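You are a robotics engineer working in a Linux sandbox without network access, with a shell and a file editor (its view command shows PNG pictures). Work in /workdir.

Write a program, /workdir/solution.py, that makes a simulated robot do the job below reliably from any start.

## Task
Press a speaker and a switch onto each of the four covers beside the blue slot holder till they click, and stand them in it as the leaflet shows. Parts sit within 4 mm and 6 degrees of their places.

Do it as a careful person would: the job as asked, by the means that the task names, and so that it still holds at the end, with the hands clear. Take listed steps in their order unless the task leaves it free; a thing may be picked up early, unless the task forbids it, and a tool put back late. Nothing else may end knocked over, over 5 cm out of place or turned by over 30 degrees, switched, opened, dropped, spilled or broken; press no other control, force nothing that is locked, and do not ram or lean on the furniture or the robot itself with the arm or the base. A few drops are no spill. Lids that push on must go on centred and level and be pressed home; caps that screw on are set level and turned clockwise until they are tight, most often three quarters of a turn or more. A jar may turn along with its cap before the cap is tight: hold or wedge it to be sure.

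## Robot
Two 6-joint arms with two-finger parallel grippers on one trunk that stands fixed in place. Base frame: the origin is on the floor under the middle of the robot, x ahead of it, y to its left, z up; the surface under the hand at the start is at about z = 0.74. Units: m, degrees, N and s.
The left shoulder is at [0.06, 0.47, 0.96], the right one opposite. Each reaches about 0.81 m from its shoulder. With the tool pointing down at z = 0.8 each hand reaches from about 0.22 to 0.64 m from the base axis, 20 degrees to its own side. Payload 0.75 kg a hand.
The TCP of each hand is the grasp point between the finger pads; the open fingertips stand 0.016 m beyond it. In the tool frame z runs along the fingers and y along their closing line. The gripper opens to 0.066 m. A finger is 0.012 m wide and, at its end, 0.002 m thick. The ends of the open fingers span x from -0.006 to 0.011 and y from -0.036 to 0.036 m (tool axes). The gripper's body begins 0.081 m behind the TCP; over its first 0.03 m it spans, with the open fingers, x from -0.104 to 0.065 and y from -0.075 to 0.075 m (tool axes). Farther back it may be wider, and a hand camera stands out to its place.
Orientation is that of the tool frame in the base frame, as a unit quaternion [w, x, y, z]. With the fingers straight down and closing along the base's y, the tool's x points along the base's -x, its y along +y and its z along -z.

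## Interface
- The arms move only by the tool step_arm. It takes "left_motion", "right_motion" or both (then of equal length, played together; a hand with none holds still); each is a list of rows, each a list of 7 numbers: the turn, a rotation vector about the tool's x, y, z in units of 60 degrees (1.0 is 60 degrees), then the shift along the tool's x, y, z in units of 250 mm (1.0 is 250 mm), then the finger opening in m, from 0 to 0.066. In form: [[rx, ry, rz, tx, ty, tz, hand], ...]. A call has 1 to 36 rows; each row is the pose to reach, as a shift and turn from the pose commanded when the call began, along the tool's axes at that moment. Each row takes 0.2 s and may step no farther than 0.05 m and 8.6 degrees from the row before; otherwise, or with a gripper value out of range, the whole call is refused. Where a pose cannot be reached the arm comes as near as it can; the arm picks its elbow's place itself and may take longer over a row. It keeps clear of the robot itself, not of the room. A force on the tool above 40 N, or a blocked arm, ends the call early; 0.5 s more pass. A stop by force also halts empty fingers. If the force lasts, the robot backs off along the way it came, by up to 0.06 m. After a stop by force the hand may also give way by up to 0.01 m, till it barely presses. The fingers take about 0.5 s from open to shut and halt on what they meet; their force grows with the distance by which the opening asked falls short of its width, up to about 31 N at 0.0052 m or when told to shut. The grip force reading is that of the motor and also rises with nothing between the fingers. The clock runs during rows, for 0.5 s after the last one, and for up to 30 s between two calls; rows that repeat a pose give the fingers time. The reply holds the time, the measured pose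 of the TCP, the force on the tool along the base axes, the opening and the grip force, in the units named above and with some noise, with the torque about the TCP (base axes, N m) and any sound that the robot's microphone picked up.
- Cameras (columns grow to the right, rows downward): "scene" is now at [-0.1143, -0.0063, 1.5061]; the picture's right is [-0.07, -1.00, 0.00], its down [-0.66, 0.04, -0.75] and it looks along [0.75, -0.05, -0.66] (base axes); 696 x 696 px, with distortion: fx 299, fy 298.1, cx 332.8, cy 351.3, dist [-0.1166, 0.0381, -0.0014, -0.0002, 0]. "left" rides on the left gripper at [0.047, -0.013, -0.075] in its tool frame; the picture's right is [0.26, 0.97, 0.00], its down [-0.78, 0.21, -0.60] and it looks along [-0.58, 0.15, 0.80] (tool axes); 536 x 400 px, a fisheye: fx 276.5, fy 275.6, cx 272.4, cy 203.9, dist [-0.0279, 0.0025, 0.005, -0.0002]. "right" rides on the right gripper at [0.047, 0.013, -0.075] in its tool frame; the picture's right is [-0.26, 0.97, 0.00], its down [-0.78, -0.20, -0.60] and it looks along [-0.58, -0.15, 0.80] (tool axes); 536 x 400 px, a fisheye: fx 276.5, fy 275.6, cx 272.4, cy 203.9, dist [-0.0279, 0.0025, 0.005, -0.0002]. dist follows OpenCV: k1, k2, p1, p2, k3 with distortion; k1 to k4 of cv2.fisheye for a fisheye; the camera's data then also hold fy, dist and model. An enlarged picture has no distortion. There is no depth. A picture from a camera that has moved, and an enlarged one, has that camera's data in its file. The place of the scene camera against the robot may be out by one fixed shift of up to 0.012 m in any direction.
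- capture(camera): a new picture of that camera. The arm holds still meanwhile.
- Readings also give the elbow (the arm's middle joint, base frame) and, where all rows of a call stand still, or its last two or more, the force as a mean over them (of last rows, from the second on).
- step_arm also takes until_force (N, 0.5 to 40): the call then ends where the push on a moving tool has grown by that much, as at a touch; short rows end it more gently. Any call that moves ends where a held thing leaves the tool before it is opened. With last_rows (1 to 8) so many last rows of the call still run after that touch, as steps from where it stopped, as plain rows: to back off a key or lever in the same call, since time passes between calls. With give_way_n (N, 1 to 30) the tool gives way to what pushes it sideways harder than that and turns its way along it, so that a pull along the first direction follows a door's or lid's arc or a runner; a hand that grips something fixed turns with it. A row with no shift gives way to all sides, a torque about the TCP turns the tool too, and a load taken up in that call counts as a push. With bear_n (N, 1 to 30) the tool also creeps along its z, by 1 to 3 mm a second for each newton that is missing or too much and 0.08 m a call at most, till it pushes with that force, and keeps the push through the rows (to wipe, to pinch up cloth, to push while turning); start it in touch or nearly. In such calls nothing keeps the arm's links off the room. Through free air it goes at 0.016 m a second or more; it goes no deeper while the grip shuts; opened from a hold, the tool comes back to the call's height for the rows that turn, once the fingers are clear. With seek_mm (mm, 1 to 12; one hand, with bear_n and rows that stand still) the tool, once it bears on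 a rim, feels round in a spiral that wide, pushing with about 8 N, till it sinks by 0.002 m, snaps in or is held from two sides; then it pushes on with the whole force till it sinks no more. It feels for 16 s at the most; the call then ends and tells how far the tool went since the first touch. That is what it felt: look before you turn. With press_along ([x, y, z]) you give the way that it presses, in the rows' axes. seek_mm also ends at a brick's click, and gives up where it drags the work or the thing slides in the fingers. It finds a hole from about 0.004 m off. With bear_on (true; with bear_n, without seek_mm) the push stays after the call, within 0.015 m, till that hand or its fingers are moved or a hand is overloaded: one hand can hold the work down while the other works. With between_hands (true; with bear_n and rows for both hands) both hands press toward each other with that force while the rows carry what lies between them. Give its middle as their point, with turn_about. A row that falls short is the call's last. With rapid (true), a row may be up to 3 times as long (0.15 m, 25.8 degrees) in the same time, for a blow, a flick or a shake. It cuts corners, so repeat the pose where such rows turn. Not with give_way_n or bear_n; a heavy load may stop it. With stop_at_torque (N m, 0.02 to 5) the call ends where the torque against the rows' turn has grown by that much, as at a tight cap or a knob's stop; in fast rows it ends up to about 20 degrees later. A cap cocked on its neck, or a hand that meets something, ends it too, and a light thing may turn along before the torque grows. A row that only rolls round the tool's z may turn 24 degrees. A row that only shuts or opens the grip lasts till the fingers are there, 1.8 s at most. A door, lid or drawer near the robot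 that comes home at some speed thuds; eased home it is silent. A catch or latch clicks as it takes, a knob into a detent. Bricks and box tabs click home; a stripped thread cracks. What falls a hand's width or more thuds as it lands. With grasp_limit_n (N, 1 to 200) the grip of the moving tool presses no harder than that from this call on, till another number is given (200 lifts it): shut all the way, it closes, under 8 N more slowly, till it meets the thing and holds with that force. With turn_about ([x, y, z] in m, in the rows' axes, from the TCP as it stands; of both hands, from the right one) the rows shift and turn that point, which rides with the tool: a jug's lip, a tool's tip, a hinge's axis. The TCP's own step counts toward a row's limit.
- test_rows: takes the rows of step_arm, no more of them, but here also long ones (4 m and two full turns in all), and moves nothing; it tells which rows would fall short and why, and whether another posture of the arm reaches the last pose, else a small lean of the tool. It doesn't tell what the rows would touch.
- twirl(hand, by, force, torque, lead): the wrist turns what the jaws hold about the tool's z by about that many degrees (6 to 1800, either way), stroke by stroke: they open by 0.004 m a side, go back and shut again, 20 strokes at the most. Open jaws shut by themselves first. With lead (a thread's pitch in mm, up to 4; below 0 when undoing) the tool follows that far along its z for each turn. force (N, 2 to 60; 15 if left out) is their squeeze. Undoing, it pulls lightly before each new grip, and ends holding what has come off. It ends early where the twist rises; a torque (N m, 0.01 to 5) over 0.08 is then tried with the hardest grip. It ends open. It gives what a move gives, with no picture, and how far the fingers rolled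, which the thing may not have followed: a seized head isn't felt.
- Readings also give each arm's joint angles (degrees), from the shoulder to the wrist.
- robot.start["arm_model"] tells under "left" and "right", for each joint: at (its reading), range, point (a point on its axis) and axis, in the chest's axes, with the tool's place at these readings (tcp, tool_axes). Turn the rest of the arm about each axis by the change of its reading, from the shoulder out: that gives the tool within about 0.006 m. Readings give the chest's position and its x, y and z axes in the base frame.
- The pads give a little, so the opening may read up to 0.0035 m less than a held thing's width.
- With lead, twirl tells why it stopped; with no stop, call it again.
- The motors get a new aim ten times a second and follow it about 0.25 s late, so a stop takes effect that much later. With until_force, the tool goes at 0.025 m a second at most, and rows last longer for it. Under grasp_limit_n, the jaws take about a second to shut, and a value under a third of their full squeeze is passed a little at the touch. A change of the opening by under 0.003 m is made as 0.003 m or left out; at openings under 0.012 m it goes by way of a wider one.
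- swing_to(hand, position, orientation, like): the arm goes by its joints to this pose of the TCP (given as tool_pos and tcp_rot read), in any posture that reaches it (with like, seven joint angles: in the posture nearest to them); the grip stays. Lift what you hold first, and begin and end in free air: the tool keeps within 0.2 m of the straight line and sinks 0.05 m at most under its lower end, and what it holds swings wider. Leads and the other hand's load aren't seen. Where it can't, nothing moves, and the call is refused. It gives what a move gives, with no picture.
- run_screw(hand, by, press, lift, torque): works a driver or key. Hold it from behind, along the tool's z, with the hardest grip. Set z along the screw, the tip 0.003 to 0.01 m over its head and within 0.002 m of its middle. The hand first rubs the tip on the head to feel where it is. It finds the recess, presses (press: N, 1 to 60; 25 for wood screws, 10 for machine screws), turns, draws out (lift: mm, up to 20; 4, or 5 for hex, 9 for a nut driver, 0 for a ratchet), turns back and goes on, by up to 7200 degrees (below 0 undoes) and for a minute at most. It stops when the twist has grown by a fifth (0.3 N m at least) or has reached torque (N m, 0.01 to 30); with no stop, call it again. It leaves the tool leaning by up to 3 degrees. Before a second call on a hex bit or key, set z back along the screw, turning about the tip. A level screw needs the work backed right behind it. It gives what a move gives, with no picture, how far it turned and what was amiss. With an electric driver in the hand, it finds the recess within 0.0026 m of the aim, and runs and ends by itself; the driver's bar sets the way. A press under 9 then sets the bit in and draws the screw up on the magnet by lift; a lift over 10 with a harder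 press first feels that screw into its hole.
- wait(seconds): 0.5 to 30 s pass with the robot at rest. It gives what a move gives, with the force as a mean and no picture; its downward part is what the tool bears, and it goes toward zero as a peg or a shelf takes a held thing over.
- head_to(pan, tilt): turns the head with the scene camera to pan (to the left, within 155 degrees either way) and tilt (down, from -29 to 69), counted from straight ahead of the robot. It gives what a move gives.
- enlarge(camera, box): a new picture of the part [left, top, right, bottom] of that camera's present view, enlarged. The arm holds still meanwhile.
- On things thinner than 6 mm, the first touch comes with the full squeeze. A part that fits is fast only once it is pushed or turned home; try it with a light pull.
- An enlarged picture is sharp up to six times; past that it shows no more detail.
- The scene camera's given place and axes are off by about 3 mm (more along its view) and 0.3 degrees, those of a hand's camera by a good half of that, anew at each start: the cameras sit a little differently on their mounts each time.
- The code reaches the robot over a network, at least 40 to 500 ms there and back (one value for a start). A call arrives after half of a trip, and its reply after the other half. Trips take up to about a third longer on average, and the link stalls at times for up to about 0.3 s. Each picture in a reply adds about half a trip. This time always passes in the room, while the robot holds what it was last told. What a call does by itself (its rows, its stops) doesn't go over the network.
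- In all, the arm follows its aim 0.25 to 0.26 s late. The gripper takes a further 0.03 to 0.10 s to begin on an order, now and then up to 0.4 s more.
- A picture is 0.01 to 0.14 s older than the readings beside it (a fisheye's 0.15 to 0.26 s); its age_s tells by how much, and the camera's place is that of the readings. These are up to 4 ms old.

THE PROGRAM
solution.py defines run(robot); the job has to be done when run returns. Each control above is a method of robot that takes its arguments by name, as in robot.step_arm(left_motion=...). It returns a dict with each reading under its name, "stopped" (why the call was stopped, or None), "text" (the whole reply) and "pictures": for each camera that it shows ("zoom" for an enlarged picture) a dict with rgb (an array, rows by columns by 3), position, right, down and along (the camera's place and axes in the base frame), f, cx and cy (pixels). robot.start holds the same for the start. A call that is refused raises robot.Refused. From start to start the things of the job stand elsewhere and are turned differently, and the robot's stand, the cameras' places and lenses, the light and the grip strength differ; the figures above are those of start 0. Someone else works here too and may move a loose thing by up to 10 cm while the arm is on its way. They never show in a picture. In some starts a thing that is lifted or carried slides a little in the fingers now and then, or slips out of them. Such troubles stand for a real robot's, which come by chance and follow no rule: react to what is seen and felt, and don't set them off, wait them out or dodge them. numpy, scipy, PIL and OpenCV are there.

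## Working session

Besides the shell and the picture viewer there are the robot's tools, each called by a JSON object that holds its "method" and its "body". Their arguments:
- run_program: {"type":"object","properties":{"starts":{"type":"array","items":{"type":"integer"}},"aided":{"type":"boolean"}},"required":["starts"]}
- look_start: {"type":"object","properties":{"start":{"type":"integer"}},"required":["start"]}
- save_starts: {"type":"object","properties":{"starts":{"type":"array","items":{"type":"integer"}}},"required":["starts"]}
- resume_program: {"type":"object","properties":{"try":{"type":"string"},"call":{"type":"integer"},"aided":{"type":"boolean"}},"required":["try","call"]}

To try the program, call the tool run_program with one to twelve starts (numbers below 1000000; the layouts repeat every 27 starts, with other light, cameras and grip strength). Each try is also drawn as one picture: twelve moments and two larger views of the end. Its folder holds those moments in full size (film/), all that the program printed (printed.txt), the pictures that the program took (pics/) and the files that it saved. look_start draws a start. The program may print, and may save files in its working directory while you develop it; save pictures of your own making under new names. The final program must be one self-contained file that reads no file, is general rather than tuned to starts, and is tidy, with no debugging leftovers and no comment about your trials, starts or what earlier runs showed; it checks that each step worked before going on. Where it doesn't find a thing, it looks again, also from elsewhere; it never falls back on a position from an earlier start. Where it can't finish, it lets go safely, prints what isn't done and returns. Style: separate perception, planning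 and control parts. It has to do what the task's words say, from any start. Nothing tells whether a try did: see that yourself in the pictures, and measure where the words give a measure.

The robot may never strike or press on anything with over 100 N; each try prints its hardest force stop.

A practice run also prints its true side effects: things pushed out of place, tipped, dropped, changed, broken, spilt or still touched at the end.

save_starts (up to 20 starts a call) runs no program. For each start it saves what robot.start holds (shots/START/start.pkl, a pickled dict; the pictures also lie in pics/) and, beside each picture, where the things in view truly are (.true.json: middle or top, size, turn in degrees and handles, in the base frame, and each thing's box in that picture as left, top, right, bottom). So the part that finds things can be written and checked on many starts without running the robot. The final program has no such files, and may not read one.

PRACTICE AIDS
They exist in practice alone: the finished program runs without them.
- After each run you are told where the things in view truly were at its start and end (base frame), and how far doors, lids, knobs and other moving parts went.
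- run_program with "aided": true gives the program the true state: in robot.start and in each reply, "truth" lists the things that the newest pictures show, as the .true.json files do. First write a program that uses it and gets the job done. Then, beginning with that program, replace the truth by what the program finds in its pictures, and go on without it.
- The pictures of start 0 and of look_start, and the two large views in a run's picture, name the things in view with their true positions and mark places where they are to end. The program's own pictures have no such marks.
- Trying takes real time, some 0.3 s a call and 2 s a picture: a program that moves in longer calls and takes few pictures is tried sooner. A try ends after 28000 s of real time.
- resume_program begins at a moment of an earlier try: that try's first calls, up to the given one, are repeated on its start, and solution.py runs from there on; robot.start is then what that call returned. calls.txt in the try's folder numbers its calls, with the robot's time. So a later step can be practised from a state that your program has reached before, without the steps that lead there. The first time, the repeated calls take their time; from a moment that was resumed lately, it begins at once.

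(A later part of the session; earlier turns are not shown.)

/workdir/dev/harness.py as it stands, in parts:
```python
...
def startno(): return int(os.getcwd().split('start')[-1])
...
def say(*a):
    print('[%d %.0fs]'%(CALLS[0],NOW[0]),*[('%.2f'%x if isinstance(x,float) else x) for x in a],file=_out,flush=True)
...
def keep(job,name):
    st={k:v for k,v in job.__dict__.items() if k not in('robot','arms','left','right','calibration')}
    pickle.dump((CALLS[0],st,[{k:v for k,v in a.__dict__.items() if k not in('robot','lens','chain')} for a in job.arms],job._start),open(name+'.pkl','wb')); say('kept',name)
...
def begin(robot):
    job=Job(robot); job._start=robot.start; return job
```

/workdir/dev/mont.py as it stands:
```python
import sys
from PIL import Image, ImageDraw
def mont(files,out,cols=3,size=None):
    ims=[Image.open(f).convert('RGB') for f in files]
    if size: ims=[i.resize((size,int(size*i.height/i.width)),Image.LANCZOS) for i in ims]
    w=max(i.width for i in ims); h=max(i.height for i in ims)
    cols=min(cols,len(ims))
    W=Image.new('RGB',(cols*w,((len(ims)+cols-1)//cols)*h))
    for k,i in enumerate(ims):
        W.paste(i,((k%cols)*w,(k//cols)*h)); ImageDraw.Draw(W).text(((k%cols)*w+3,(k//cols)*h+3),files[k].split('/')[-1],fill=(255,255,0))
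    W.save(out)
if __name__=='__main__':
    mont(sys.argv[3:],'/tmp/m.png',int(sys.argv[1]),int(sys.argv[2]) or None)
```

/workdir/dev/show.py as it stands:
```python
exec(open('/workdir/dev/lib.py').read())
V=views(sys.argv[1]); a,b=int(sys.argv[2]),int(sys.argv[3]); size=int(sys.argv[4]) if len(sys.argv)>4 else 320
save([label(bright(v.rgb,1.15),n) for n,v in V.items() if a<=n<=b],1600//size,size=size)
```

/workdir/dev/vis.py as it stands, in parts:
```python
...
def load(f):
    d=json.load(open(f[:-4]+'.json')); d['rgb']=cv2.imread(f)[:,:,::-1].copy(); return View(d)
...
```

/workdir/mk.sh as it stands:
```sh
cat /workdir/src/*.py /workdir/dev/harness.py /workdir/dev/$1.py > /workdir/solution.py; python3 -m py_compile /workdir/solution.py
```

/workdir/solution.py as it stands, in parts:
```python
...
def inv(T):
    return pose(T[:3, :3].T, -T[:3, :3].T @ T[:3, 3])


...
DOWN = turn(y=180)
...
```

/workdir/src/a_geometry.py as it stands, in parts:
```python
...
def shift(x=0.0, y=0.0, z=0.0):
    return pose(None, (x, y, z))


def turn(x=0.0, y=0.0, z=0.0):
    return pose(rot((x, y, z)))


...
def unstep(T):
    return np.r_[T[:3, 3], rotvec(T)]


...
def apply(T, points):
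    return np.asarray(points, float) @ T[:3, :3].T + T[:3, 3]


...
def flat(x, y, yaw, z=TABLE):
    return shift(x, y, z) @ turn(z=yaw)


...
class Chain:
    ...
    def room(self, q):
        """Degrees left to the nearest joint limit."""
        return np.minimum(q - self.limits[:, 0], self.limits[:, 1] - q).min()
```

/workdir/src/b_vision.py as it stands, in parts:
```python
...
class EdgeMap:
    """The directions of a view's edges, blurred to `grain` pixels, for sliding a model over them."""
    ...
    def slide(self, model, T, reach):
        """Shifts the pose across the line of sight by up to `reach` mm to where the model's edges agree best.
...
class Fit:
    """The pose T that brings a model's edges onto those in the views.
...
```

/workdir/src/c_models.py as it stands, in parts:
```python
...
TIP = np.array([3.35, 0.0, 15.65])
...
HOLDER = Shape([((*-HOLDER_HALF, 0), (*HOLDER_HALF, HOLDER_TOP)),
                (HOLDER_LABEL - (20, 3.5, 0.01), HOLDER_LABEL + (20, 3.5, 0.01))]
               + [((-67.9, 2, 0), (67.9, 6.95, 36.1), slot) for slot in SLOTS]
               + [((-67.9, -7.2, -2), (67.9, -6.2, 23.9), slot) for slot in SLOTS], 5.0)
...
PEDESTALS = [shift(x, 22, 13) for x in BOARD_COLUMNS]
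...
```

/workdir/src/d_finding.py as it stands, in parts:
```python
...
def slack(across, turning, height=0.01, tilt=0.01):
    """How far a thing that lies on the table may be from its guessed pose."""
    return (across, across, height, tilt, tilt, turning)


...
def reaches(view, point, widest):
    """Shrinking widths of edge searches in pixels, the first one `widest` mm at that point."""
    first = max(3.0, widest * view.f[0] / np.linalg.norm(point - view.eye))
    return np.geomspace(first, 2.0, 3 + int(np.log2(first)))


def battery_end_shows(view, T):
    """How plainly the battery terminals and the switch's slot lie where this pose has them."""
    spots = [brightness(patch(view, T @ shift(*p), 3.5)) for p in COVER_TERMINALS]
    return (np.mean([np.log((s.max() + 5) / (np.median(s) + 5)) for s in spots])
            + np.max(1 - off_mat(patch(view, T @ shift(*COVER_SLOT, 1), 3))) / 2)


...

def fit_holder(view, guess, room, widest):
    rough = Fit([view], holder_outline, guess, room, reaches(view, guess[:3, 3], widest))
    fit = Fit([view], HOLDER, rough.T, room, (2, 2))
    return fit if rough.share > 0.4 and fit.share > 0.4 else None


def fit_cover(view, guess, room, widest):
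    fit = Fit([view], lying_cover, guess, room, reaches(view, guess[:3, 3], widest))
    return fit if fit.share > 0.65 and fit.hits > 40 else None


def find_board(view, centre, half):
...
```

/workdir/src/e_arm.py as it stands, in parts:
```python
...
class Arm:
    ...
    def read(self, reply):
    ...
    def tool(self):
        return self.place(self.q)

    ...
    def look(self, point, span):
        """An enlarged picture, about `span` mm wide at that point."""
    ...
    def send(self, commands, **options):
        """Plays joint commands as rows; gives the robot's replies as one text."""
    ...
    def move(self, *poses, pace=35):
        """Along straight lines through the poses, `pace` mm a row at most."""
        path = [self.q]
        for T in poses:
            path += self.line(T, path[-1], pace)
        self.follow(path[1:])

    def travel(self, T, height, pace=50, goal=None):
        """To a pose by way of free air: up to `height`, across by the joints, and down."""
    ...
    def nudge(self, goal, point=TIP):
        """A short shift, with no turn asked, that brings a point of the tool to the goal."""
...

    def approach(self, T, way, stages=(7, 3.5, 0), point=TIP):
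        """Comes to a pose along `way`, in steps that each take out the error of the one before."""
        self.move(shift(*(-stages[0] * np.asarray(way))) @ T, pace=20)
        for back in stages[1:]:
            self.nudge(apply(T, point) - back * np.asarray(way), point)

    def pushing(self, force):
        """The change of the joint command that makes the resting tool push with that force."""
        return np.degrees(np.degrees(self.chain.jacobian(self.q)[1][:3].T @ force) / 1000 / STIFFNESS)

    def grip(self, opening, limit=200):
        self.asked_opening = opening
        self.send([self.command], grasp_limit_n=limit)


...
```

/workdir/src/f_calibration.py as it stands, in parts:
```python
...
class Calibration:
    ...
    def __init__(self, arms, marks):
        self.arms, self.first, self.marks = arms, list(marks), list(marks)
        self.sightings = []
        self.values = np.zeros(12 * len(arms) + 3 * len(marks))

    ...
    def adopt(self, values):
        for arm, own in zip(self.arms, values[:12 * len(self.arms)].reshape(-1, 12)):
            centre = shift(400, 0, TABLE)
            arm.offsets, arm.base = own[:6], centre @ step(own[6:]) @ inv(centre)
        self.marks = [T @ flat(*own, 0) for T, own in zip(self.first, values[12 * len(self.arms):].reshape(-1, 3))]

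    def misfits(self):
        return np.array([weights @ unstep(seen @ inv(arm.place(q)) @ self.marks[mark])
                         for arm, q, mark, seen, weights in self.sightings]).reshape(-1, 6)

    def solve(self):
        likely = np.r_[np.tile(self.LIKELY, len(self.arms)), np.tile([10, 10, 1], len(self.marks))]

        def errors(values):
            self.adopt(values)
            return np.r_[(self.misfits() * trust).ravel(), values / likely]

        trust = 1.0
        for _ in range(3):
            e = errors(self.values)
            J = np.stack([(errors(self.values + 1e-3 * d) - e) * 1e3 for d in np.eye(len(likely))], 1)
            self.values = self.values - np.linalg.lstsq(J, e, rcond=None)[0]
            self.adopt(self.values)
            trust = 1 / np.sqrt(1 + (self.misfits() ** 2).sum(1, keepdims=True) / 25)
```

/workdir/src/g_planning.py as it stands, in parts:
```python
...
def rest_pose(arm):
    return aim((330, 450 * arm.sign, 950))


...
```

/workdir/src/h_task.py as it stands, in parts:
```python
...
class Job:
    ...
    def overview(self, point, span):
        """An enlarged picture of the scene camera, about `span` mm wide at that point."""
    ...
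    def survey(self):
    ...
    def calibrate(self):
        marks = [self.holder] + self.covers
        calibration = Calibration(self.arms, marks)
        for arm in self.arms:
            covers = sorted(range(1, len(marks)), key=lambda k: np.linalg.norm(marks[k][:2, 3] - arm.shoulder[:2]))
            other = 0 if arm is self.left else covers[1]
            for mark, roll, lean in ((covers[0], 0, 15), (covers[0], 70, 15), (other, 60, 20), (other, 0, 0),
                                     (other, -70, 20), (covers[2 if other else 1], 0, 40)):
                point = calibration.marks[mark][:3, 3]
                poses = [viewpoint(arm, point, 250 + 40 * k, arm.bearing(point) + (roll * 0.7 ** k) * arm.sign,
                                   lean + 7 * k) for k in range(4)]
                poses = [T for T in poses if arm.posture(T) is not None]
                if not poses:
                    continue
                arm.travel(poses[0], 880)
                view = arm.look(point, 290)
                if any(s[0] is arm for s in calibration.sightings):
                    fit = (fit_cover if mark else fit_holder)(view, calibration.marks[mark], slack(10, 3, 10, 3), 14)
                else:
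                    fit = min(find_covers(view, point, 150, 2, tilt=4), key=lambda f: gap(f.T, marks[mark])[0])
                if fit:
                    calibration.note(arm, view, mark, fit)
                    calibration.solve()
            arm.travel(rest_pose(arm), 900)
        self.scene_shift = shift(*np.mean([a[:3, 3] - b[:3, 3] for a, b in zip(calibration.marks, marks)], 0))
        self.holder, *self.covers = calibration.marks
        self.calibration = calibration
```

```bash
cd /workdir && python3 - <<'E'
p='src/d_finding.py'; s=open(p).read()
s=s.replace('''def battery_end_shows''','''def locate(view, model, guess, room, reach, grain, turns=(0,), channel=colour):
    """Fits a model that may lie `reach` mm from the guess, turned by one of the `turns`; `grain` is in mm."""
    edges = EdgeMap(view, grain * view.f[0] / np.linalg.norm(guess[:3, 3] - view.eye), channel)
    T = max((edges.slide(model, guess @ turn(z=a), reach) for a in turns), key=lambda found: found[0])[1]
    sight = inv(guess)[:3, :3] @ (T[:3, 3] - view.eye)
    along = np.square(room[:3])
    back = apply(inv(guess), T[:3, 3]) @ (sight / along) / (sight @ (sight / along))
    T = shift(*back * (view.eye - T[:3, 3])) @ T
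    return Fit([view], model, T, room, reaches(view, T[:3, 3], 3 * grain))


def battery_end_shows''')
s=s.replace('''    rough = Fit([view], holder_outline, guess, room, reaches(view, guess[:3, 3], widest))
    fit = Fit([view], HOLDER, rough.T, room, (2, 2))
    return fit if rough.share > 0.4 and fit.share > 0.4 else None''','''    rough = locate(view, holder_outline, guess, room, reach, 1.5, (-3, 0, 3), blueness)
    fit = Fit([view], HOLDER, rough.T, room, (2, 2))
    return fit if rough.share > 0.5 and fit.share > 0.45 else None''')
s=s.replace('''    fit = Fit([view], lying_cover, guess, room, reaches(view, guess[:3, 3], widest))
    return fit if fit.share > 0.65 and fit.hits > 40 else None''','''    fit = locate(view, lying_cover, guess, room, reach, 1.5, (-6, -3, 0, 3, 6), greenness)
    return fit if fit.share > 0.75 and fit.hits > 40 else None''')
s=s.replace("def fit_holder(view, guess, room, widest)","def fit_holder(view, guess, room, reach)").replace("def fit_cover(view, guess, room, widest)","def fit_cover(view, guess, room, reach)")
open(p,'w').write(s)

p='src/f_calibration.py'; s=open(p).read()
s=s.replace("self.values = np.zeros(12 * len(arms) + 3 * len(marks))","self.values = np.zeros(12 * len(arms) + 3 * len(marks) + 2)")
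s=s.replace('''        self.marks = [T @ flat(*own, 0) for T, own in zip(self.first, values[12 * len(self.arms):].reshape(-1, 3))]''','''        self.scene_shift = shift(*values[-2:])
        self.marks = [self.scene_shift @ T @ flat(*own, 0)
                      for T, own in zip(self.first, values[12 * len(self.arms):-2].reshape(-1, 3))]''')
s=s.replace("np.tile([10, 10, 1], len(self.marks))]","np.tile([2.5, 2.5, 0.4], len(self.marks)), 10, 10]")
s=s.replace("        for _ in range(3):\n            e = errors(self.values)","        for _ in range(4):\n            e = errors(self.values)")
open(p,'w').write(s)

p='src/h_task.py'; s=open(p).read()
s=s.replace("slack(10, 3, 10, 3), 14)","slack(10, 3, 10, 3), 30)")
s=s.replace("self.scene_shift = shift(*np.mean([a[:3, 3] - b[:3, 3] for a, b in zip(calibration.marks, marks)], 0))","self.scene_shift = calibration.scene_shift")
open(p,'w').write(s)

p='src/e_arm.py'; s=open(p).read()
a=s.index("    def approach("); b=s.index("    def pushing(")
s=s[:a]+'''    def creep(self, goal, way, tolerance, point=TIP, stride=2.2, touch=4.0):
        """Brings a point of the tool to the goal along `way`, in short steps; False where it meets something."""
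        free = self.force @ way
        for _ in range(int(max(0, (goal - apply(self.tool, point)) @ way) / stride) + 3):
            error = goal - apply(self.tool, point)
            if np.linalg.norm(error) < tolerance:
                break
            self.nudge(goal - way * max(0, error @ way - stride), point)
            if free - self.force @ way > touch:
                return False
        return True

    def approach(self, T, start, tolerance=0.3, point=TIP, way=None):
        """Comes to a pose along the fingers, creeping over the last `start` mm."""
        way = T[:3, 2] if way is None else way
        self.move(shift(*(-start * way)) @ T, pace=20)
        return self.creep(apply(T, point), way, tolerance, point)

'''+s[b:]
open(p,'w').write(s)
E
cat > dev/x6.py <<'E'
def tipat(T): return T@shift(*-TIP)
def experiment(robot):
    job=begin(robot); job.survey(); job.calibrate(); c=job.calibration; L,R=job.arms; var=startno()//27
    for a,v in zip(job.arms,c.values[:24].reshape(2,12)): say(a.side,v)
    for s,m in zip(c.sightings,c.misfits()): say(s[0].side,s[2],m)
    ctr=apply(job.holder,(0,-180,0)); job.board=find_board(job.overview(ctr,400),ctr,200).T; say(job.board[:3,3])
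    keep(job,'cal')
    C=min(job.covers,key=lambda T:np.linalg.norm(T[:2,3]-(400,-50))); W=flat(385,-45,90)
    G=tipat(shift(-14,49,4.5)@DOWN)
    R.asked_opening=54; R.travel(shift(z=90)@C@G,880); v=R.look(C[:3,3],260); f=fit_cover(v,C,slack(3,1,1,.3),10); say(f.share,unstep(inv(C)@f.T)); C=f.T
    R.approach(C@G,4,.7); R.grip(0); say('grip',R.opening,unstep(inv(C@G)@R.tool)); G2=inv(C)@R.tool
    R.move(shift(z=40)@R.tool)
    R.travel(shift(z=30)@W@G2,0,pace=30); R.approach(W@G2,4,.7); R.grip(54); R.move(shift(z=90)@R.tool); v=R.look(W[:3,3],260); f=fit_cover(v,W,slack(3,1,1,.3),10); say(f.share,unstep(inv(W)@f.T)); job.W=W=f.T
    R.travel(rest_pose(R),900); keep(job,'fetched')
    S=job.board@PEDESTALS[3]; GS=tipat(shift(0,0,(1.0,3.9)[var%2])@turn(z=90)@DOWN)
    L.asked_opening=(32,22)[var%2]; L.travel(shift(z=30)@S@GS,860); v=L.look(S[:3,3],55); f=locate(v,speaker,S,slack(3,5,.5,.3),14,.4); say('speaker',f.share,unstep(inv(S)@f.T)); S=f.T
    L.approach(S@GS,6); v=L.look(S[:3,3],45); f=Fit([v],speaker,S,slack(1,3,1,.3),reaches(v,S[:3,3],1.5)); say('speaker',f.share,unstep(inv(S)@f.T))
    L.grip(0,15); say('grip',L.opening); L.move(shift(z=40)@L.tool); v=L.look(apply(L.tool,TIP),45); f=Fit([v],speaker,L.tool@inv(GS),(1,1,.3,3,3,5),reaches(v,S[:3,3],1.5)); say('in hand',f.share,unstep(GS@inv(L.tool)@f.T),np.sqrt(np.diag(f.covariance)))
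    job.GS=GS2=inv(f.T)@L.tool; seat=shift(36.1,56,16.3)
    L.travel(W@shift(0,-55,60)@seat@GS2,830); v=L.look(apply(W,(20,10,0)),220); f=fit_cover(v,W,slack(3,1,1,.3),5); say('cover',f.share,f.hits,unstep(inv(W)@f.T),np.sqrt(np.diag(f.covariance))); job.W=W=f.T
    keep(job,'hover')
    T=W@seat@GS2; pt=inv(GS2)[:3,3]; L.move(shift(z=25)@T); L.approach(shift(z=3.5)@T,5,.15,pt); L.look(apply(L.tool,TIP),60); keep(job,'above')
    say(L.creep(apply(W@seat,(0,0,.7)),np.array([0,0,-1.]),.15,pt,1.0),unstep(inv(T)@L.tool))
    L.look(apply(L.tool,TIP),60)
    if var%2==0:
        L.grip(30); L.look(apply(L.tool,TIP),60); L.move(shift(z=20)@L.tool); L.grip(0); L.look(apply(W@seat,(0,0,0)),60)
        P=tipat(W@seat@shift(z=6.8)@turn(z=90)@DOWN); L.approach(P,5)
    c0=L.command.copy()
    for F in (4,8,12,16,20,25,30):
        L.send([c0+L.pushing(np.array([0,0,-F]))]*2); say(F,L.force,apply(inv(W@seat)@L.tool,TIP),robot.last['text'][:300] if F==30 else '')
    L.send([c0]); L.grip(30); L.move(shift(z=30)@L.tool); L.look(apply(W@seat,(0,0,0)),60); keep(job,'pressed')
E
sh mk.sh x6
```

```text
(no output)
```

{"method": "run_program", "body": {"starts": [0,27]}}

```text
start 0: the program ran to its end; ended at 149 s after 112 calls; force stops 0; side effects: none; picture: runs/013_start0/film.png
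truly, at the start (base frame, m): bare safe cover middle [0.399, -0.056, 0.749], turned -87.0 degrees; bare safe cover middle [0.402, -0.232, 0.749], turned -159.0 degrees; bare safe cover middle [0.603, -0.055, 0.749], turned -84.0 degrees; bare safe cover middle [0.626, -0.212, 0.749], turned -93.0 degrees; green safe speaker middle [0.4, 0.172, 0.756], turned -90.0 degrees; silver power switch middle [0.307, 0.181, 0.743], turned -80.0 degrees; green safe speaker middle [0.4, 0.136, 0.756], turned -90.0 degrees; silver power switch middle [0.302, 0.112, 0.743], turned 73.0 degrees; green safe speaker middle [0.4, 0.1, 0.756], turned -90.0 degrees; silver power switch middle [0.302, 0.053, 0.743], turned 77.0 degrees; green safe speaker middle [0.4, 0.064, 0.756], turned -90.0 degrees; silver power switch middle [0.358, 0.064, 0.757], turned -90.0 degrees; white parts board middle [0.378, 0.118, 0.747], turned -90.0 degrees; grey tray middle [0.415, 0.305, 0.751], turned -90.0 degrees
truly, at the end (base frame, m): bare safe cover middle [0.382, -0.043, 0.749], turned 90.0 degrees; bare safe cover middle [0.402, -0.232, 0.749], turned -159.0 degrees; bare safe cover middle [0.603, -0.055, 0.749], turned -84.0 degrees; bare safe cover middle [0.626, -0.212, 0.749], turned -93.0 degrees; green safe speaker middle [0.4, 0.172, 0.756], turned -90.0 degrees; silver power switch middle [0.307, 0.181, 0.743], turned -80.0 degrees; green safe speaker middle [0.4, 0.136, 0.756], turned -90.0 degrees; silver power switch middle [0.302, 0.112, 0.743], turned 73.0 degrees; green safe speaker middle [0.4, 0.1, 0.756], turned -90.0 degrees; silver power switch middle [0.302, 0.053, 0.743], turned 77.0 degrees; green safe speaker middle [0.327, -0.007, 0.758], turned 88.0 degrees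; silver power switch middle [0.358, 0.064, 0.757], turned -90.0 degrees; white parts board middle [0.378, 0.118, 0.747], turned -90.0 degrees; green circuit board middle [0.535, -0.467, 0.752], turned -90.0 degrees; grey tray middle [0.415, 0.305, 0.751], turned -90.0 degrees; red door shell middle [0.535, -0.634, 0.748], turned -90.0 degrees

start 27: the program ran to its end; ended at 135 s after 98 calls; force stops 0; side effects: none; picture: runs/013_start27/film.png
truly, at the start (base frame, m): bare safe cover middle [0.399, -0.056, 0.749], turned -87.0 degrees; bare safe cover middle [0.402, -0.232, 0.749], turned -159.0 degrees; bare safe cover middle [0.603, -0.055, 0.749], turned -84.0 degrees; bare safe cover middle [0.626, -0.212, 0.749], turned -93.0 degrees; green safe speaker middle [0.4, 0.172, 0.756], turned -90.0 degrees; silver power switch middle [0.307, 0.181, 0.743], turned -80.0 degrees; green safe speaker middle [0.4, 0.136, 0.756], turned -90.0 degrees; silver power switch middle [0.302, 0.112, 0.743], turned 73.0 degrees; green safe speaker middle [0.4, 0.1, 0.756], turned -90.0 degrees; silver power switch middle [0.302, 0.053, 0.743], turned 77.0 degrees; green safe speaker middle [0.4, 0.064, 0.756], turned -90.0 degrees; silver power switch middle [0.358, 0.064, 0.757], turned -90.0 degrees; white parts board middle [0.378, 0.118, 0.747], turned -90.0 degrees; grey tray middle [0.415, 0.305, 0.751], turned -90.0 degrees
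truly, at the end (base frame, m): bare safe cover middle [0.383, -0.036, 0.749], turned 90.0 degrees; bare safe cover middle [0.402, -0.232, 0.749], turned -159.0 degrees; bare safe cover middle [0.603, -0.055, 0.749], turned -84.0 degrees; bare safe cover middle [0.626, -0.212, 0.749], turned -93.0 degrees; green safe speaker middle [0.4, 0.172, 0.756], turned -90.0 degrees; silver power switch middle [0.307, 0.181, 0.743], turned -80.0 degrees; green safe speaker middle [0.4, 0.136, 0.756], turned -90.0 degrees; silver power switch middle [0.302, 0.112, 0.743], turned 73.0 degrees; green safe speaker middle [0.4, 0.1, 0.756], turned -90.0 degrees; silver power switch middle [0.302, 0.053, 0.743], turned 77.0 degrees; green safe speaker middle [0.327, 0.0, 0.758], turned 89.0 degrees; silver power switch middle [0.358, 0.064, 0.757], turned -90.0 degrees; white parts board middle [0.378, 0.118, 0.747], turned -90.0 degrees; green circuit board middle [0.535, -0.467, 0.752], turned -90.0 degrees; grey tray middle [0.415, 0.305, 0.751], turned -90.0 degrees; red door shell middle [0.535, -0.634, 0.748], turned -90.0 degrees
```

```bash
cd /workdir && for s in 0 27; do grep -v "  go " runs/013_start$s/log.txt | cut -c1-200; done; python3 dev/show.py 013_start0 66 200 260; cp /tmp/m.png /tmp/a.png; python3 dev/show.py 013_start27 66 200 260; python3 dev/mont.py 1 0 /tmp/a.png /tmp/m.png
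```

```text
[40 65s] left [ 0.05  0.12 -0.09 -0.88  1.3  -0.24 -0.49  0.18 -1.24 -0.04  0.4   0.07]
[40 65s] right [-0.77 -0.32 -0.29  2.57  1.81  0.6   0.96 -1.59 -1.3   0.32  0.69  0.29]
[40 65s] left 2 [-0.1   0.3   0.43  0.26 -0.51  0.18]
[40 65s] left 2 [-0.19 -0.36  0.58  0.71 -0.17  0.06]
[40 65s] left 0 [ 0.12  0.05 -1.35  0.31  0.67  0.73]
[40 65s] left 0 [-0.45 -1.65 -2.01 -1.31  0.41 -0.68]
[40 65s] left 0 [ 0.21  1.45  0.34  0.85  0.81 -0.18]
[40 65s] left 3 [-0.38 -0.37  1.86 -0.18  0.86  0.09]
[40 65s] right 1 [ 0.13  0.13 -0.17 -0.1  -0.19  0.27]
[40 65s] right 1 [-0.12 -0.3  -0.14 -0.71 -0.64 -0.24]
[40 65s] right 2 [-0.14 -0.6   0.1  -0.3   0.75 -0.42]
[40 65s] right 2 [ 0.33 -0.13  0.28  0.44  0.28 -0.57]
[40 65s] right 2 [ 0.18  0.7   0.33 -0.1  -0.48  0.85]
[40 65s] right 4 [-0.05 -0.24  0.14 -0.3  -0.48  0.26]
[43 66s] [374.61 118.53 740.  ]
[43 66s] kept cal
[45 71s] 0.97 [ 0.15 -0.02 -1.15  0.09 -0.13 -0.  ]
[47 75s]   nudge right [-0.37  2.1  -1.99] left [-0.78  0.72  1.37] Fz 2.10
[48 75s]   nudge right [-0.78  0.72  1.37] left [-0.18  0.35  1.04] Fz 0.70
[49 76s]   nudge right [-0.18  0.35  1.04] left [-0.23 -0.23 -0.42] Fz 1.00
[50 78s] grip 34.30 [ 1.7   0.39 -2.43  0.56 -0.6   0.04]
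[54 87s]   nudge right [ 2.84  2.46 -1.71] left [ 0.6  -0.79  0.94] Fz 1.50
[55 88s]   nudge right [ 0.6  -0.79  0.94] left [ 0.43 -1.14  0.87] Fz 1.80
[56 89s]   nudge right [ 0.43 -1.14  0.87] left [ 0.51 -1.    0.92] Fz 1.00
[59 92s] 0.99 [-0.2   3.62  0.44 -0.06 -0.   -0.1 ]
[60 96s] kept fetched
[62 100s] speaker 0.50 [-0.13  0.89 -1.47 -0.37 -0.11 -0.68]
[64 103s]   nudge left [ 0.81 -0.95 -2.2 ] left [ 0.74 -0.85  0.17] Fz 2.70
[65 104s]   nudge left [ 0.72 -0.85 -2.2 ] left [ 0.72 -1.    1.77] Fz 3.00
[66 105s]   nudge left [ 0.71 -1.    1.58] left [ 0.04 -0.17  1.07] Fz 0.80
[67 106s]   nudge left [ 0.04 -0.17  1.07] left [-0.22  0.15  0.35] Fz 0.80
[68 107s]   nudge left [-0.22  0.15  0.35] left [-0.05 -0.02  0.31] Fz 0.90
[69 107s] speaker 0.47 [-0.15 -0.16  0.65  0.12 -0.12  0.1 ]
[70 108s] grip 21.90
[72 110s] in hand 0.40 [-0.34 -0.18 -0.1  -1.31  0.26  1.68] [0.04 0.07 0.14 0.26 0.39 0.25]
[74 114s] cover 0.98 124 [ 0.76  1.52 -1.14  0.13 -0.19 -0.09] [0.08 0.07 0.23 0.2  0.24 0.07]
[74 114s] kept hover
[77 119s]   nudge left [-0.7   0.03 -2.18] left [-0.71 -0.01  0.25] Fz 2.20
[78 120s]   nudge left [-0.77  0.01 -2.18] left [ 0.01 -1.36  1.  ] Fz 1.50
[79 120s]   nudge left [-0.   -1.35  0.58] left [ 0.23 -1.71  1.06] Fz 2.90
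[80 122s]   nudge left [ 0.23 -1.71  1.06] left [-0.94 -0.19  0.36] Fz 1.70
[81 122s]   nudge left [-0.94 -0.19  0.36] left [-0.85 -0.29  0.17] Fz 0.90
[82 122s] kept above
[83 124s]   nudge left [ 0.28  0.32 -1.  ] left [-0.99  0.56 -1.01] Fz 1.90
[84 124s]   nudge left [-0.99  0.56 -1.  ] left [-0.67  0.86 -1.1 ] Fz 1.60
[85 125s]   nudge left [-0.67  0.86 -1.  ] left [-0.57  0.94 -0.91] Fz 2.20
[86 126s]   nudge left [-0.57  0.94 -1.  ] left [-0.82  1.24 -0.9 ] Fz 2.40
[87 127s]   nudge left [-0.82  1.24 -1.  ] left [-0.59  1.07 -0.72] Fz 1.60
[88 128s]   nudge left [-0.59  1.07 -1.  ] left [ 0.38 -0.55  0.84] Fz -0.10
[88 128s] True [-0.36 -0.37 -2.18  0.65 -0.28  0.11]
[96 134s]   nudge left [-0.82  0.85 -2.2 ] left [-0.5   0.82 -1.1 ] Fz -2.70
[97 135s]   nudge left [-0.5   0.82 -2.2 ] left [ 0.39 -0.42  0.63] Fz -3.50
[98 136s]   nudge left [ 0.39 -0.41 -2.2 ] left [ 0.19 -0.07 -1.83] Fz -1.90
[99 137s]   nudge left [ 0.19 -0.07 -2.2 ] left [-0.31  1.24 -1.49] Fz -1.40
[100 137s]   nudge left [-0.31  1.24 -1.75] left [ 0.44  0.65 -0.38] Fz -0.40
[101 138s]   nudge left [ 0.44  0.65 -0.38] left [ 0.58 -0.2   0.43] Fz -1.60
[102 139s] 4 [ 1.1 -2.   1.2] [0.61 0.9  5.86] 
[103 140s] 8 [  5.6 -10.8   6.2] [0.95 1.07 5.87] 
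[104 141s] 12 [0.7 0.2 5.5] [1.35 1.26 5.92] 
[105 142s] 16 [ 3.6 -8.5  9.7] [1.44 1.22 5.72] 
[106 143s] 20 [ 5.8 -9.6 10.4] [1.36 1.42 5.54] 
[107 144s] SOUND ['heard: snap']
[107 144s] 25 [  6.5 -11.1  13.9] [2.29 1.76 4.56] 
[108 145s] 30 [ 3.7 -6.  15.6] [2.46 1.84 4.45] time: 145.2
left_tool_pos: [0.319, -0.0106, 0.7773]
left_tcp_rot: [0.016, 1.0, 0.002, 0.006]
left_ft_force: [3.7, -6.0, 15.6]
left_moment: [-0.24, -0.22, -0.02]
left_opening: 0.0
left_grip_force: 24.1
left_joint angles: [61.6, 50.2, 0.0, 65.3, 0.2, 62.5, -118.4]
left_elbow: [0.1881, 0.234, 1.1061]
r
[112 149s] kept pressed
[40 65s] left [ 0.1   1.02 -1.17 -0.76  1.66 -0.21 -0.24  0.9   2.33 -0.18  0.12 -0.11]
[40 65s] right [-1.01 -0.09 -0.48  2.66  1.98  0.25  0.28 -1.28 -0.22  0.37  0.35  0.02]
[40 65s] left 3 [-0.54 -0.58 -0.04 -0.32  0.84  0.68]
[40 65s] left 3 [-0.08  0.44  0.39  0.33  0.22 -0.34]
[40 65s] left 0 [-0.07  1.05 -1.03 -0.3   0.64 -0.59]
[40 65s] left 0 [-1.89 -2.88 -0.76 -1.02 -0.74  0.23]
[40 65s] left 0 [ 1.73  1.28 -0.57  0.1   0.67  0.51]
[40 65s] left 1 [-0.45 -0.45  3.35  0.41 -0.19 -0.01]
[40 65s] right 2 [-0.92  0.09  0.22  0.15  0.35 -0.03]
[40 65s] right 2 [ 0.84 -0.16 -0.23  0.37 -0.56  0.05]
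[40 65s] right 3 [ 0.34 -0.63  0.69  0.15  0.3  -0.08]
[40 65s] right 3 [ 0.43  0.1   0.32  0.82  0.25 -0.17]
[40 65s] right 3 [-0.37  0.58 -0.26 -0.47  0.26 -0.07]
[40 65s] right 4 [-0.24 -0.19 -0.49  0.4  -0.76  0.16]
[43 66s] [376.46 116.75 740.  ]
[43 66s] kept cal
[45 71s] 1.00 [-0.33  0.92 -1.7   0.16 -0.1  -0.09]
[47 74s]   nudge right [-0.4   1.54 -2.2 ] left [-0.33  0.99  2.09] Fz 1.30
[48 75s]   nudge right [-0.32  0.99  1.44] left [-0.67 -0.6  -0.09] Fz 1.80
[49 76s]   nudge right [-0.67 -0.6  -0.09] left [ 0.05 -0.63 -0.18] Fz 0.10
[50 77s] grip 34.50 [ 0.16 -0.83 -0.89  0.67 -0.75  0.08]
[54 87s]   nudge right [ 1.24  1.47 -2.17] left [0.32 0.33 1.33] Fz 1.40
[55 88s]   nudge right [0.33 0.34 0.55] left [-0.01 -0.66  0.68] Fz 1.20
[56 88s]   nudge right [-0.01 -0.66  0.68] left [-0.02 -1.16 -0.59] Fz 0.10
[57 89s]   nudge right [-0.02 -1.16 -0.59] left [-0.22 -1.56 -1.3 ] Fz 0.70
[60 92s] 1.00 [ 2.4   1.9   0.03 -0.03  0.04 -0.02]
[61 96s] kept fetched
[63 101s] speaker 0.47 [-0.49  0.12 -1.55 -0.4  -0.06  1.01]
[65 104s]   nudge left [ 1.36 -1.14 -2.21] left [0.28 0.05 1.48] Fz 1.80
[66 104s]   nudge left [ 0.26  0.05 -0.98] left [ 0.03  0.19 -0.93] Fz 1.80
[67 105s]   nudge left [ 0.03  0.19 -0.93] left [-0.08  0.1   0.03] Fz 1.90
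[68 105s] speaker 0.41 [-0.43  0.22  0.07  0.06 -0.04 -1.  ]
[69 106s] grip 13.20
[71 108s] in hand 0.56 [ 0.17 -0.93  0.13 -1.41 -3.28 -0.74] [0.04 0.06 0.12 0.31 0.4  0.23]
[73 113s] cover 1.00 130 [ 1.26  1.23 -0.81  0.11 -0.06 -0.13] [0.07 0.07 0.24 0.2  0.23 0.07]
[73 113s] kept hover
[76 117s]   nudge left [ 1.06 -1.24 -2.16] left [-0.07  0.35  0.02] Fz 1.50
[77 118s]   nudge left [-0.08  0.32 -0.46] left [-0.27  0.5  -0.54] Fz 0.60
[78 119s]   nudge left [-0.27  0.5  -0.54] left [-0.43  0.62 -0.63] Fz 1.50
[79 120s]   nudge left [-0.43  0.62 -0.63] left [-0.59  0.68 -0.64] Fz 0.80
[80 120s] kept above
[81 121s]   nudge left [ 0.57  0.2  -1.  ] left [-1.3   0.11 -0.26] Fz 1.60
[82 122s]   nudge left [-1.3   0.11 -1.  ] left [-1.4   0.2  -0.86] Fz 1.90
[83 122s]   nudge left [-1.4  0.2 -1. ] left [-1.18 -0.38  0.9 ] Fz 2.60
[84 123s]   nudge left [-1.18 -0.38 -0.5 ] left [-0.98 -0.02 -0.6 ] Fz 1.80
[85 124s]   nudge left [-0.98 -0.02 -0.6 ] left [ 0.08  0.52 -0.6 ] Fz 1.50
[86 125s]   nudge left [ 0.08  0.52 -0.6 ] left [ 0.09  0.68 -0.53] Fz 2.00
[86 125s] True [ 0.05  0.92 -1.22  0.53 -0.53  0.1 ]
[88 126s] 4 [-3.2  4.6  4.5] [-1.56  0.64  3.89] 
[89 127s] 8 [-0.5  3.4  8.9] [-1.53  0.7   3.63] 
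[90 128s] 12 [ 2.  -3.4 12.7] [-1.33  0.66  3.09] 
[91 129s] 16 [ 0.2 -1.7 14. ] [-1.08  0.64  2.91] 
[92 130s] SOUND ['heard: snap']
[92 130s] 20 [-1.9  0.8 14.8] [-1.07  0.6   2.05] 
[93 131s] 25 [ 4.2 -8.3 22.6] [-0.95  0.72  1.92] 
[94 132s] 30 [ 1.  -3.7 24.9] [-0.85  0.72  1.83] time: 131.7
left_tool_pos: [0.3225, -0.0091, 0.775]
left_tcp_rot: [0.032, 0.999, 0.008, -0.007]
left_ft_force: [1.0, -3.7, 24.9]
left_moment: [-0.17, -0.24, 0.02]
left_opening: 0.0132
left_grip_force: 13.1
left_joint angles: [60.4, 49.9, 0.0, 66.6, 2.9, 60.7, -120.1]
left_elbow: [0.1921, 0.237, 1.10
[98 135s] kept pressed
```

View /tmp/m.png

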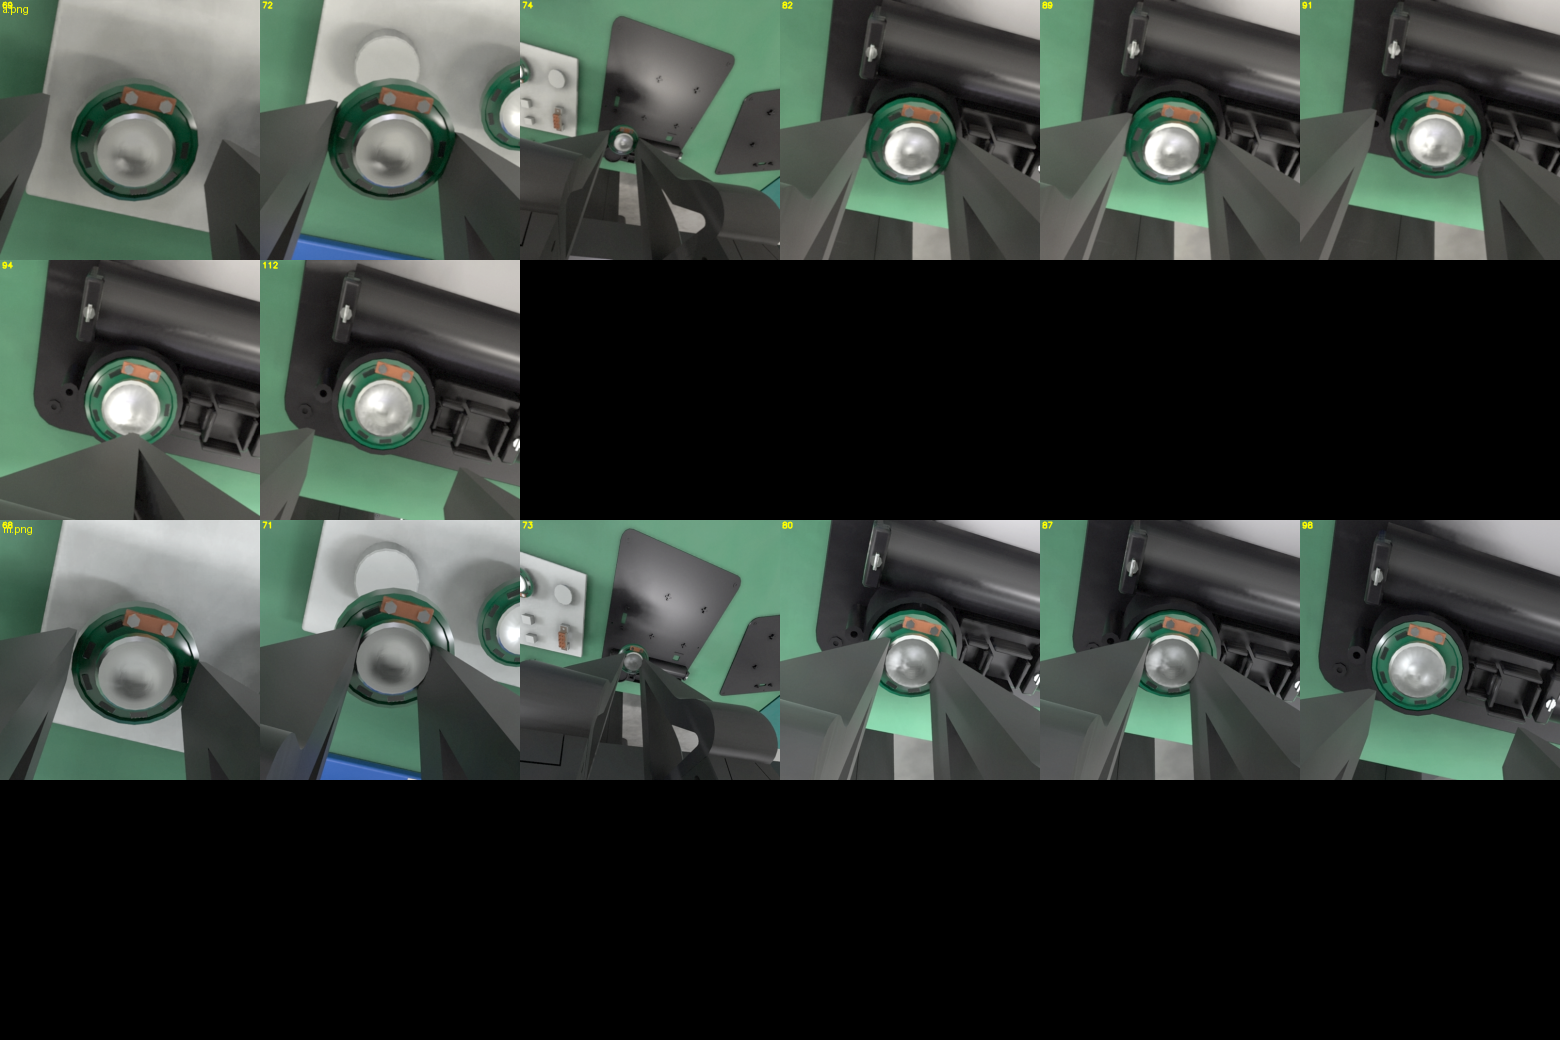

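```bash
cd /workdir && cat > dev/a2.py <<'E'
exec(open('dev/lib.py').read())
LOG,V=pickle.load(open('runs/%s/log.pkl'%sys.argv[1],'rb'))
for d in LOG:
    if int(sys.argv[2])<=d['call']<=int(sys.argv[3]):
        print(d['call'],d['h'][0],len(d['C']),'dc',d['C'][-1]-d['c0'],'dq',d['q']-d['q0'],'lag',d['C'][-1]-d['q'])
E
python3 dev/a2.py 013_start0 75 101; python3 dev/a2.py 013_start27 74 87;  python3 dev/a2.py 013_start27 53 58
```

```text
75 l 6 dc [  4.83  -8.03  18.2    0.11 -12.23   4.7 ] dq [  4.77  -5.35  17.46  -0.06 -12.27   4.5 ] lag [ 0.08 -3.2   0.33  0.3  -0.19 -0.09]
76 l 5 dc [-0.27  4.3   0.34  0.01 -1.89 -0.14] dq [-0.11  1.38  0.6   0.13 -1.99 -0.22] lag [-0.09 -0.28  0.07  0.19 -0.09 -0.01]
77 l 1 dc [-0.    0.13  0.2   0.   -0.33 -0.01] dq [-0.01  0.19  0.13  0.01 -0.36  0.02] lag [-0.08 -0.34  0.13  0.18 -0.05 -0.03]
78 l 1 dc [-0.    0.13  0.2   0.   -0.33 -0.01] dq [-0.    0.09  0.48  0.01 -0.42 -0.  ] lag [-0.08 -0.3  -0.15  0.18  0.04 -0.04]
79 l 1 dc [ 0.07 -0.02  0.   -0.    0.02  0.07] dq [ 0.01  0.01  0.08 -0.01 -0.02  0.  ] lag [-0.01 -0.33 -0.23  0.19  0.08  0.03]
80 l 3 dc [ 0.    0.74 -2.23 -0.02  1.49  0.05] dq [-0.03  0.58 -1.31 -0.01  1.   -0.  ] lag [ 0.01 -0.17 -1.15  0.18  0.57  0.07]
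81 l 1 dc [ 0.16 -0.12 -0.07 -0.    0.19  0.17] dq [ 0.    0.02 -0.07  0.01  0.13  0.  ] lag [ 0.18 -0.31 -1.15  0.17  0.62  0.24]
83 l 1 dc [-0.04  0.09 -0.    0.   -0.09 -0.05] dq [-0.09  0.16 -0.33 -0.05  0.14 -0.03] lag [ 0.11 -0.26 -0.85  0.16  0.32  0.21]
84 l 1 dc [ 0.06  0.05  0.   -0.   -0.06  0.06] dq [ 0.05 -0.   -0.01 -0.01 -0.01  0.01] lag [ 0.12 -0.2  -0.83  0.17  0.27  0.26]
85 l 1 dc [ 0.02  0.05  0.    0.   -0.05  0.02] dq [ 0.01  0.01 -0.    0.   -0.01  0.  ] lag [ 0.12 -0.16 -0.83  0.17  0.22  0.28]
86 l 1 dc [ 0.    0.05 -0.    0.   -0.05  0.  ] dq [-0.    0.03 -0.04 -0.01 -0.07 -0.  ] lag [ 0.13 -0.14 -0.79  0.18  0.24  0.28]
87 l 2 dc [ 0.01 -0.84  0.78 -0.    0.06  0.01] dq [ 0.01 -0.    0.06 -0.   -0.02  0.  ] lag [ 0.13 -0.98 -0.07  0.18  0.33  0.29]
88 l 1 dc [-0.   -0.2   0.21  0.   -0.01 -0.  ] dq [ 0.01  0.04  0.3  -0.01 -0.01  0.  ] lag [ 0.12 -1.23 -0.17  0.19  0.34  0.29]
90 l 1 dc [0. 0. 0. 0. 0. 0.] dq [-0.09  0.09 -0.07 -0.06 -0.09 -0.02] lag [ 0.12 -1.23 -0.18  0.19  0.33  0.29]
92 l 5 dc [ 0.   -3.76 -0.82  0.    2.15 -0.19] dq [-0.09 -1.43 -1.02 -0.06  2.68 -0.03] lag [ 0.11 -3.47 -0.07  0.18 -0.3   0.11]
93 l 1 dc [0. 0. 0. 0. 0. 0.] dq [-0.01 -0.17 -0.09  0.29  0.1   0.  ] lag [ 0.13 -3.3   0.02 -0.1  -0.39  0.1 ]
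95 l 4 dc [ 0.39  0.08  2.98 -1.27 -4.26  2.5 ] dq [ 0.24 -0.08  2.46 -1.39 -4.22  2.17] lag [ 0.16 -3.07  0.48 -0.06 -0.5   0.41]
96 l 1 dc [ 0.03 -0.04  0.53 -0.   -0.49  0.03] dq [ 0.02 -0.01  0.25  0.01 -0.33  0.09] lag [ 0.16 -3.09  0.76 -0.07 -0.66  0.36]
97 l 1 dc [ 0.    0.01  0.45  0.   -0.46 -0.  ] dq [ 0.02 -0.02  0.63  0.01 -0.57  0.  ] lag [ 0.15 -3.07  0.57 -0.07 -0.55  0.36]
98 l 1 dc [-0.    0.32 -0.18  0.   -0.14 -0.  ] dq [-0.   -0.03  0.13  0.01 -0.29 -0.  ] lag [ 0.16 -2.71  0.26 -0.08 -0.4   0.36]
99 l 2 dc [ 0.    0.31  0.45  0.   -0.76 -0.  ] dq [ 0.02 -0.01  0.17 -0.01 -0.63  0.01] lag [ 0.13 -2.4   0.53 -0.06 -0.52  0.35]
100 l 1 dc [ 0.   -0.1   0.37  0.   -0.26 -0.  ] dq [ 0.03 -0.02  0.32  0.01 -0.26  0.  ] lag [ 0.1  -2.48  0.57 -0.07 -0.53  0.34]
101 l 1 dc [ 0.   -0.05  0.08  0.   -0.03 -0.  ] dq [ 0.    0.    0.17 -0.09 -0.05  0.01] lag [ 0.1  -2.53  0.49  0.02 -0.51  0.33]
74 l 6 dc [  4.82  -7.27  16.84   0.1  -11.83   4.21] dq [  4.72  -4.68  15.93   0.12 -11.78   3.9 ] lag [ 0.12 -3.07  0.26  0.09 -0.3   0.1 ]
75 l 5 dc [-0.29  4.21  0.45  0.05 -1.98 -0.24] dq [-0.05  1.57  0.83  0.19 -2.16 -0.32] lag [-0.12 -0.44 -0.12 -0.05 -0.12  0.17]
76 l 2 dc [-0.03  0.93 -1.89 -0.03  0.96  0.04] dq [-0.02  0.77 -1.07 -0.03  0.5   0.  ] lag [-0.13 -0.27 -0.95 -0.06  0.34  0.21]
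77 l 1 dc [-0.01  0.03  0.    0.   -0.03 -0.01] dq [-0.01  0.06 -0.13 -0.    0.09 -0.  ] lag [-0.13 -0.3  -0.82 -0.06  0.22  0.2 ]
78 l 1 dc [-0.    0.02  0.    0.   -0.02 -0.  ] dq [-0.02  0.02 -0.06  0.02  0.03 -0.  ] lag [-0.12 -0.29 -0.76 -0.07  0.17  0.2 ]
79 l 1 dc [ 0.    0.02 -0.    0.   -0.02  0.  ] dq [-0.02  0.01 -0.02  0.02 -0.01  0.02] lag [-0.1  -0.28 -0.74 -0.1   0.16  0.19]
81 l 1 dc [-0.07  0.12 -0.03  0.01 -0.09 -0.07] dq [-0.17  0.16 -0.17 -0.02 -0.1  -0.11] lag [-0.07 -0.28 -0.72 -0.09  0.06  0.21]
82 l 1 dc [ 0.09  0.06 -0.   -0.   -0.07  0.09] dq [-0.    0.03 -0.04 -0.   -0.   -0.  ] lag [ 0.02 -0.25 -0.68 -0.09 -0.    0.3 ]
83 l 1 dc [ 0.1   0.05 -0.   -0.01 -0.06  0.1 ] dq [-0.03  0.21 -0.02  0.06 -0.01 -0.01] lag [ 0.16 -0.41 -0.66 -0.16 -0.06  0.41]
84 l 1 dc [ 0.17  0.05 -0.   -0.01 -0.05  0.17] dq [ 0.04  0.02 -0.06 -0.01  0.02  0.01] lag [ 0.28 -0.38 -0.6  -0.16 -0.13  0.57]
85 l 1 dc [ 0.09  0.04 -0.   -0.01 -0.05  0.09] dq [ 0.13 -0.01  0.01 -0.01 -0.01  0.08] lag [ 0.25 -0.34 -0.62 -0.16 -0.17  0.58]
86 l 1 dc [-0.03  0.05  0.    0.   -0.04 -0.04] dq [ 0.01  0.02 -0.02  0.   -0.02  0.  ] lag [ 0.21 -0.31 -0.6  -0.16 -0.2   0.54]
53 r 6 dc [ 0.    5.36  0.34 -0.15 -3.18  0.12] dq [ 0.04  2.96  0.37 -0.23 -2.75  0.1 ] lag [ 0.13 -0.4   0.04 -0.06 -0.54  0.08]
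54 r 2 dc [-0.    0.78 -1.42  0.03  0.64 -0.05] dq [-0.02  0.76 -0.72 -0.    0.15 -0.  ] lag [ 0.15 -0.38 -0.66 -0.03 -0.06  0.03]
55 r 1 dc [-0.    0.01 -0.15  0.01  0.14 -0.01] dq [ 0.03  0.17 -0.3   0.01  0.11  0.  ] lag [ 0.12 -0.53 -0.51 -0.03 -0.03  0.02]
56 r 1 dc [-0.   -0.26 -0.15  0.02  0.42 -0.03] dq [ 0.03  0.02 -0.34  0.02  0.47 -0.  ] lag [ 0.09 -0.82 -0.32 -0.03 -0.08 -0.02]
57 r 1 dc [-0.05  0.07 -0.32  0.01  0.24 -0.07] dq [ 0.01  0.01 -0.19  0.    0.2  -0.  ] lag [ 0.04 -0.76 -0.45 -0.02 -0.05 -0.08]
58 r 1 dc [0. 0. 0. 0. 0. 0.] dq [ 0.   -0.   -0.02  0.   -0.01  0.  ] lag [ 0.03 -0.75 -0.43 -0.02 -0.03 -0.08]
```

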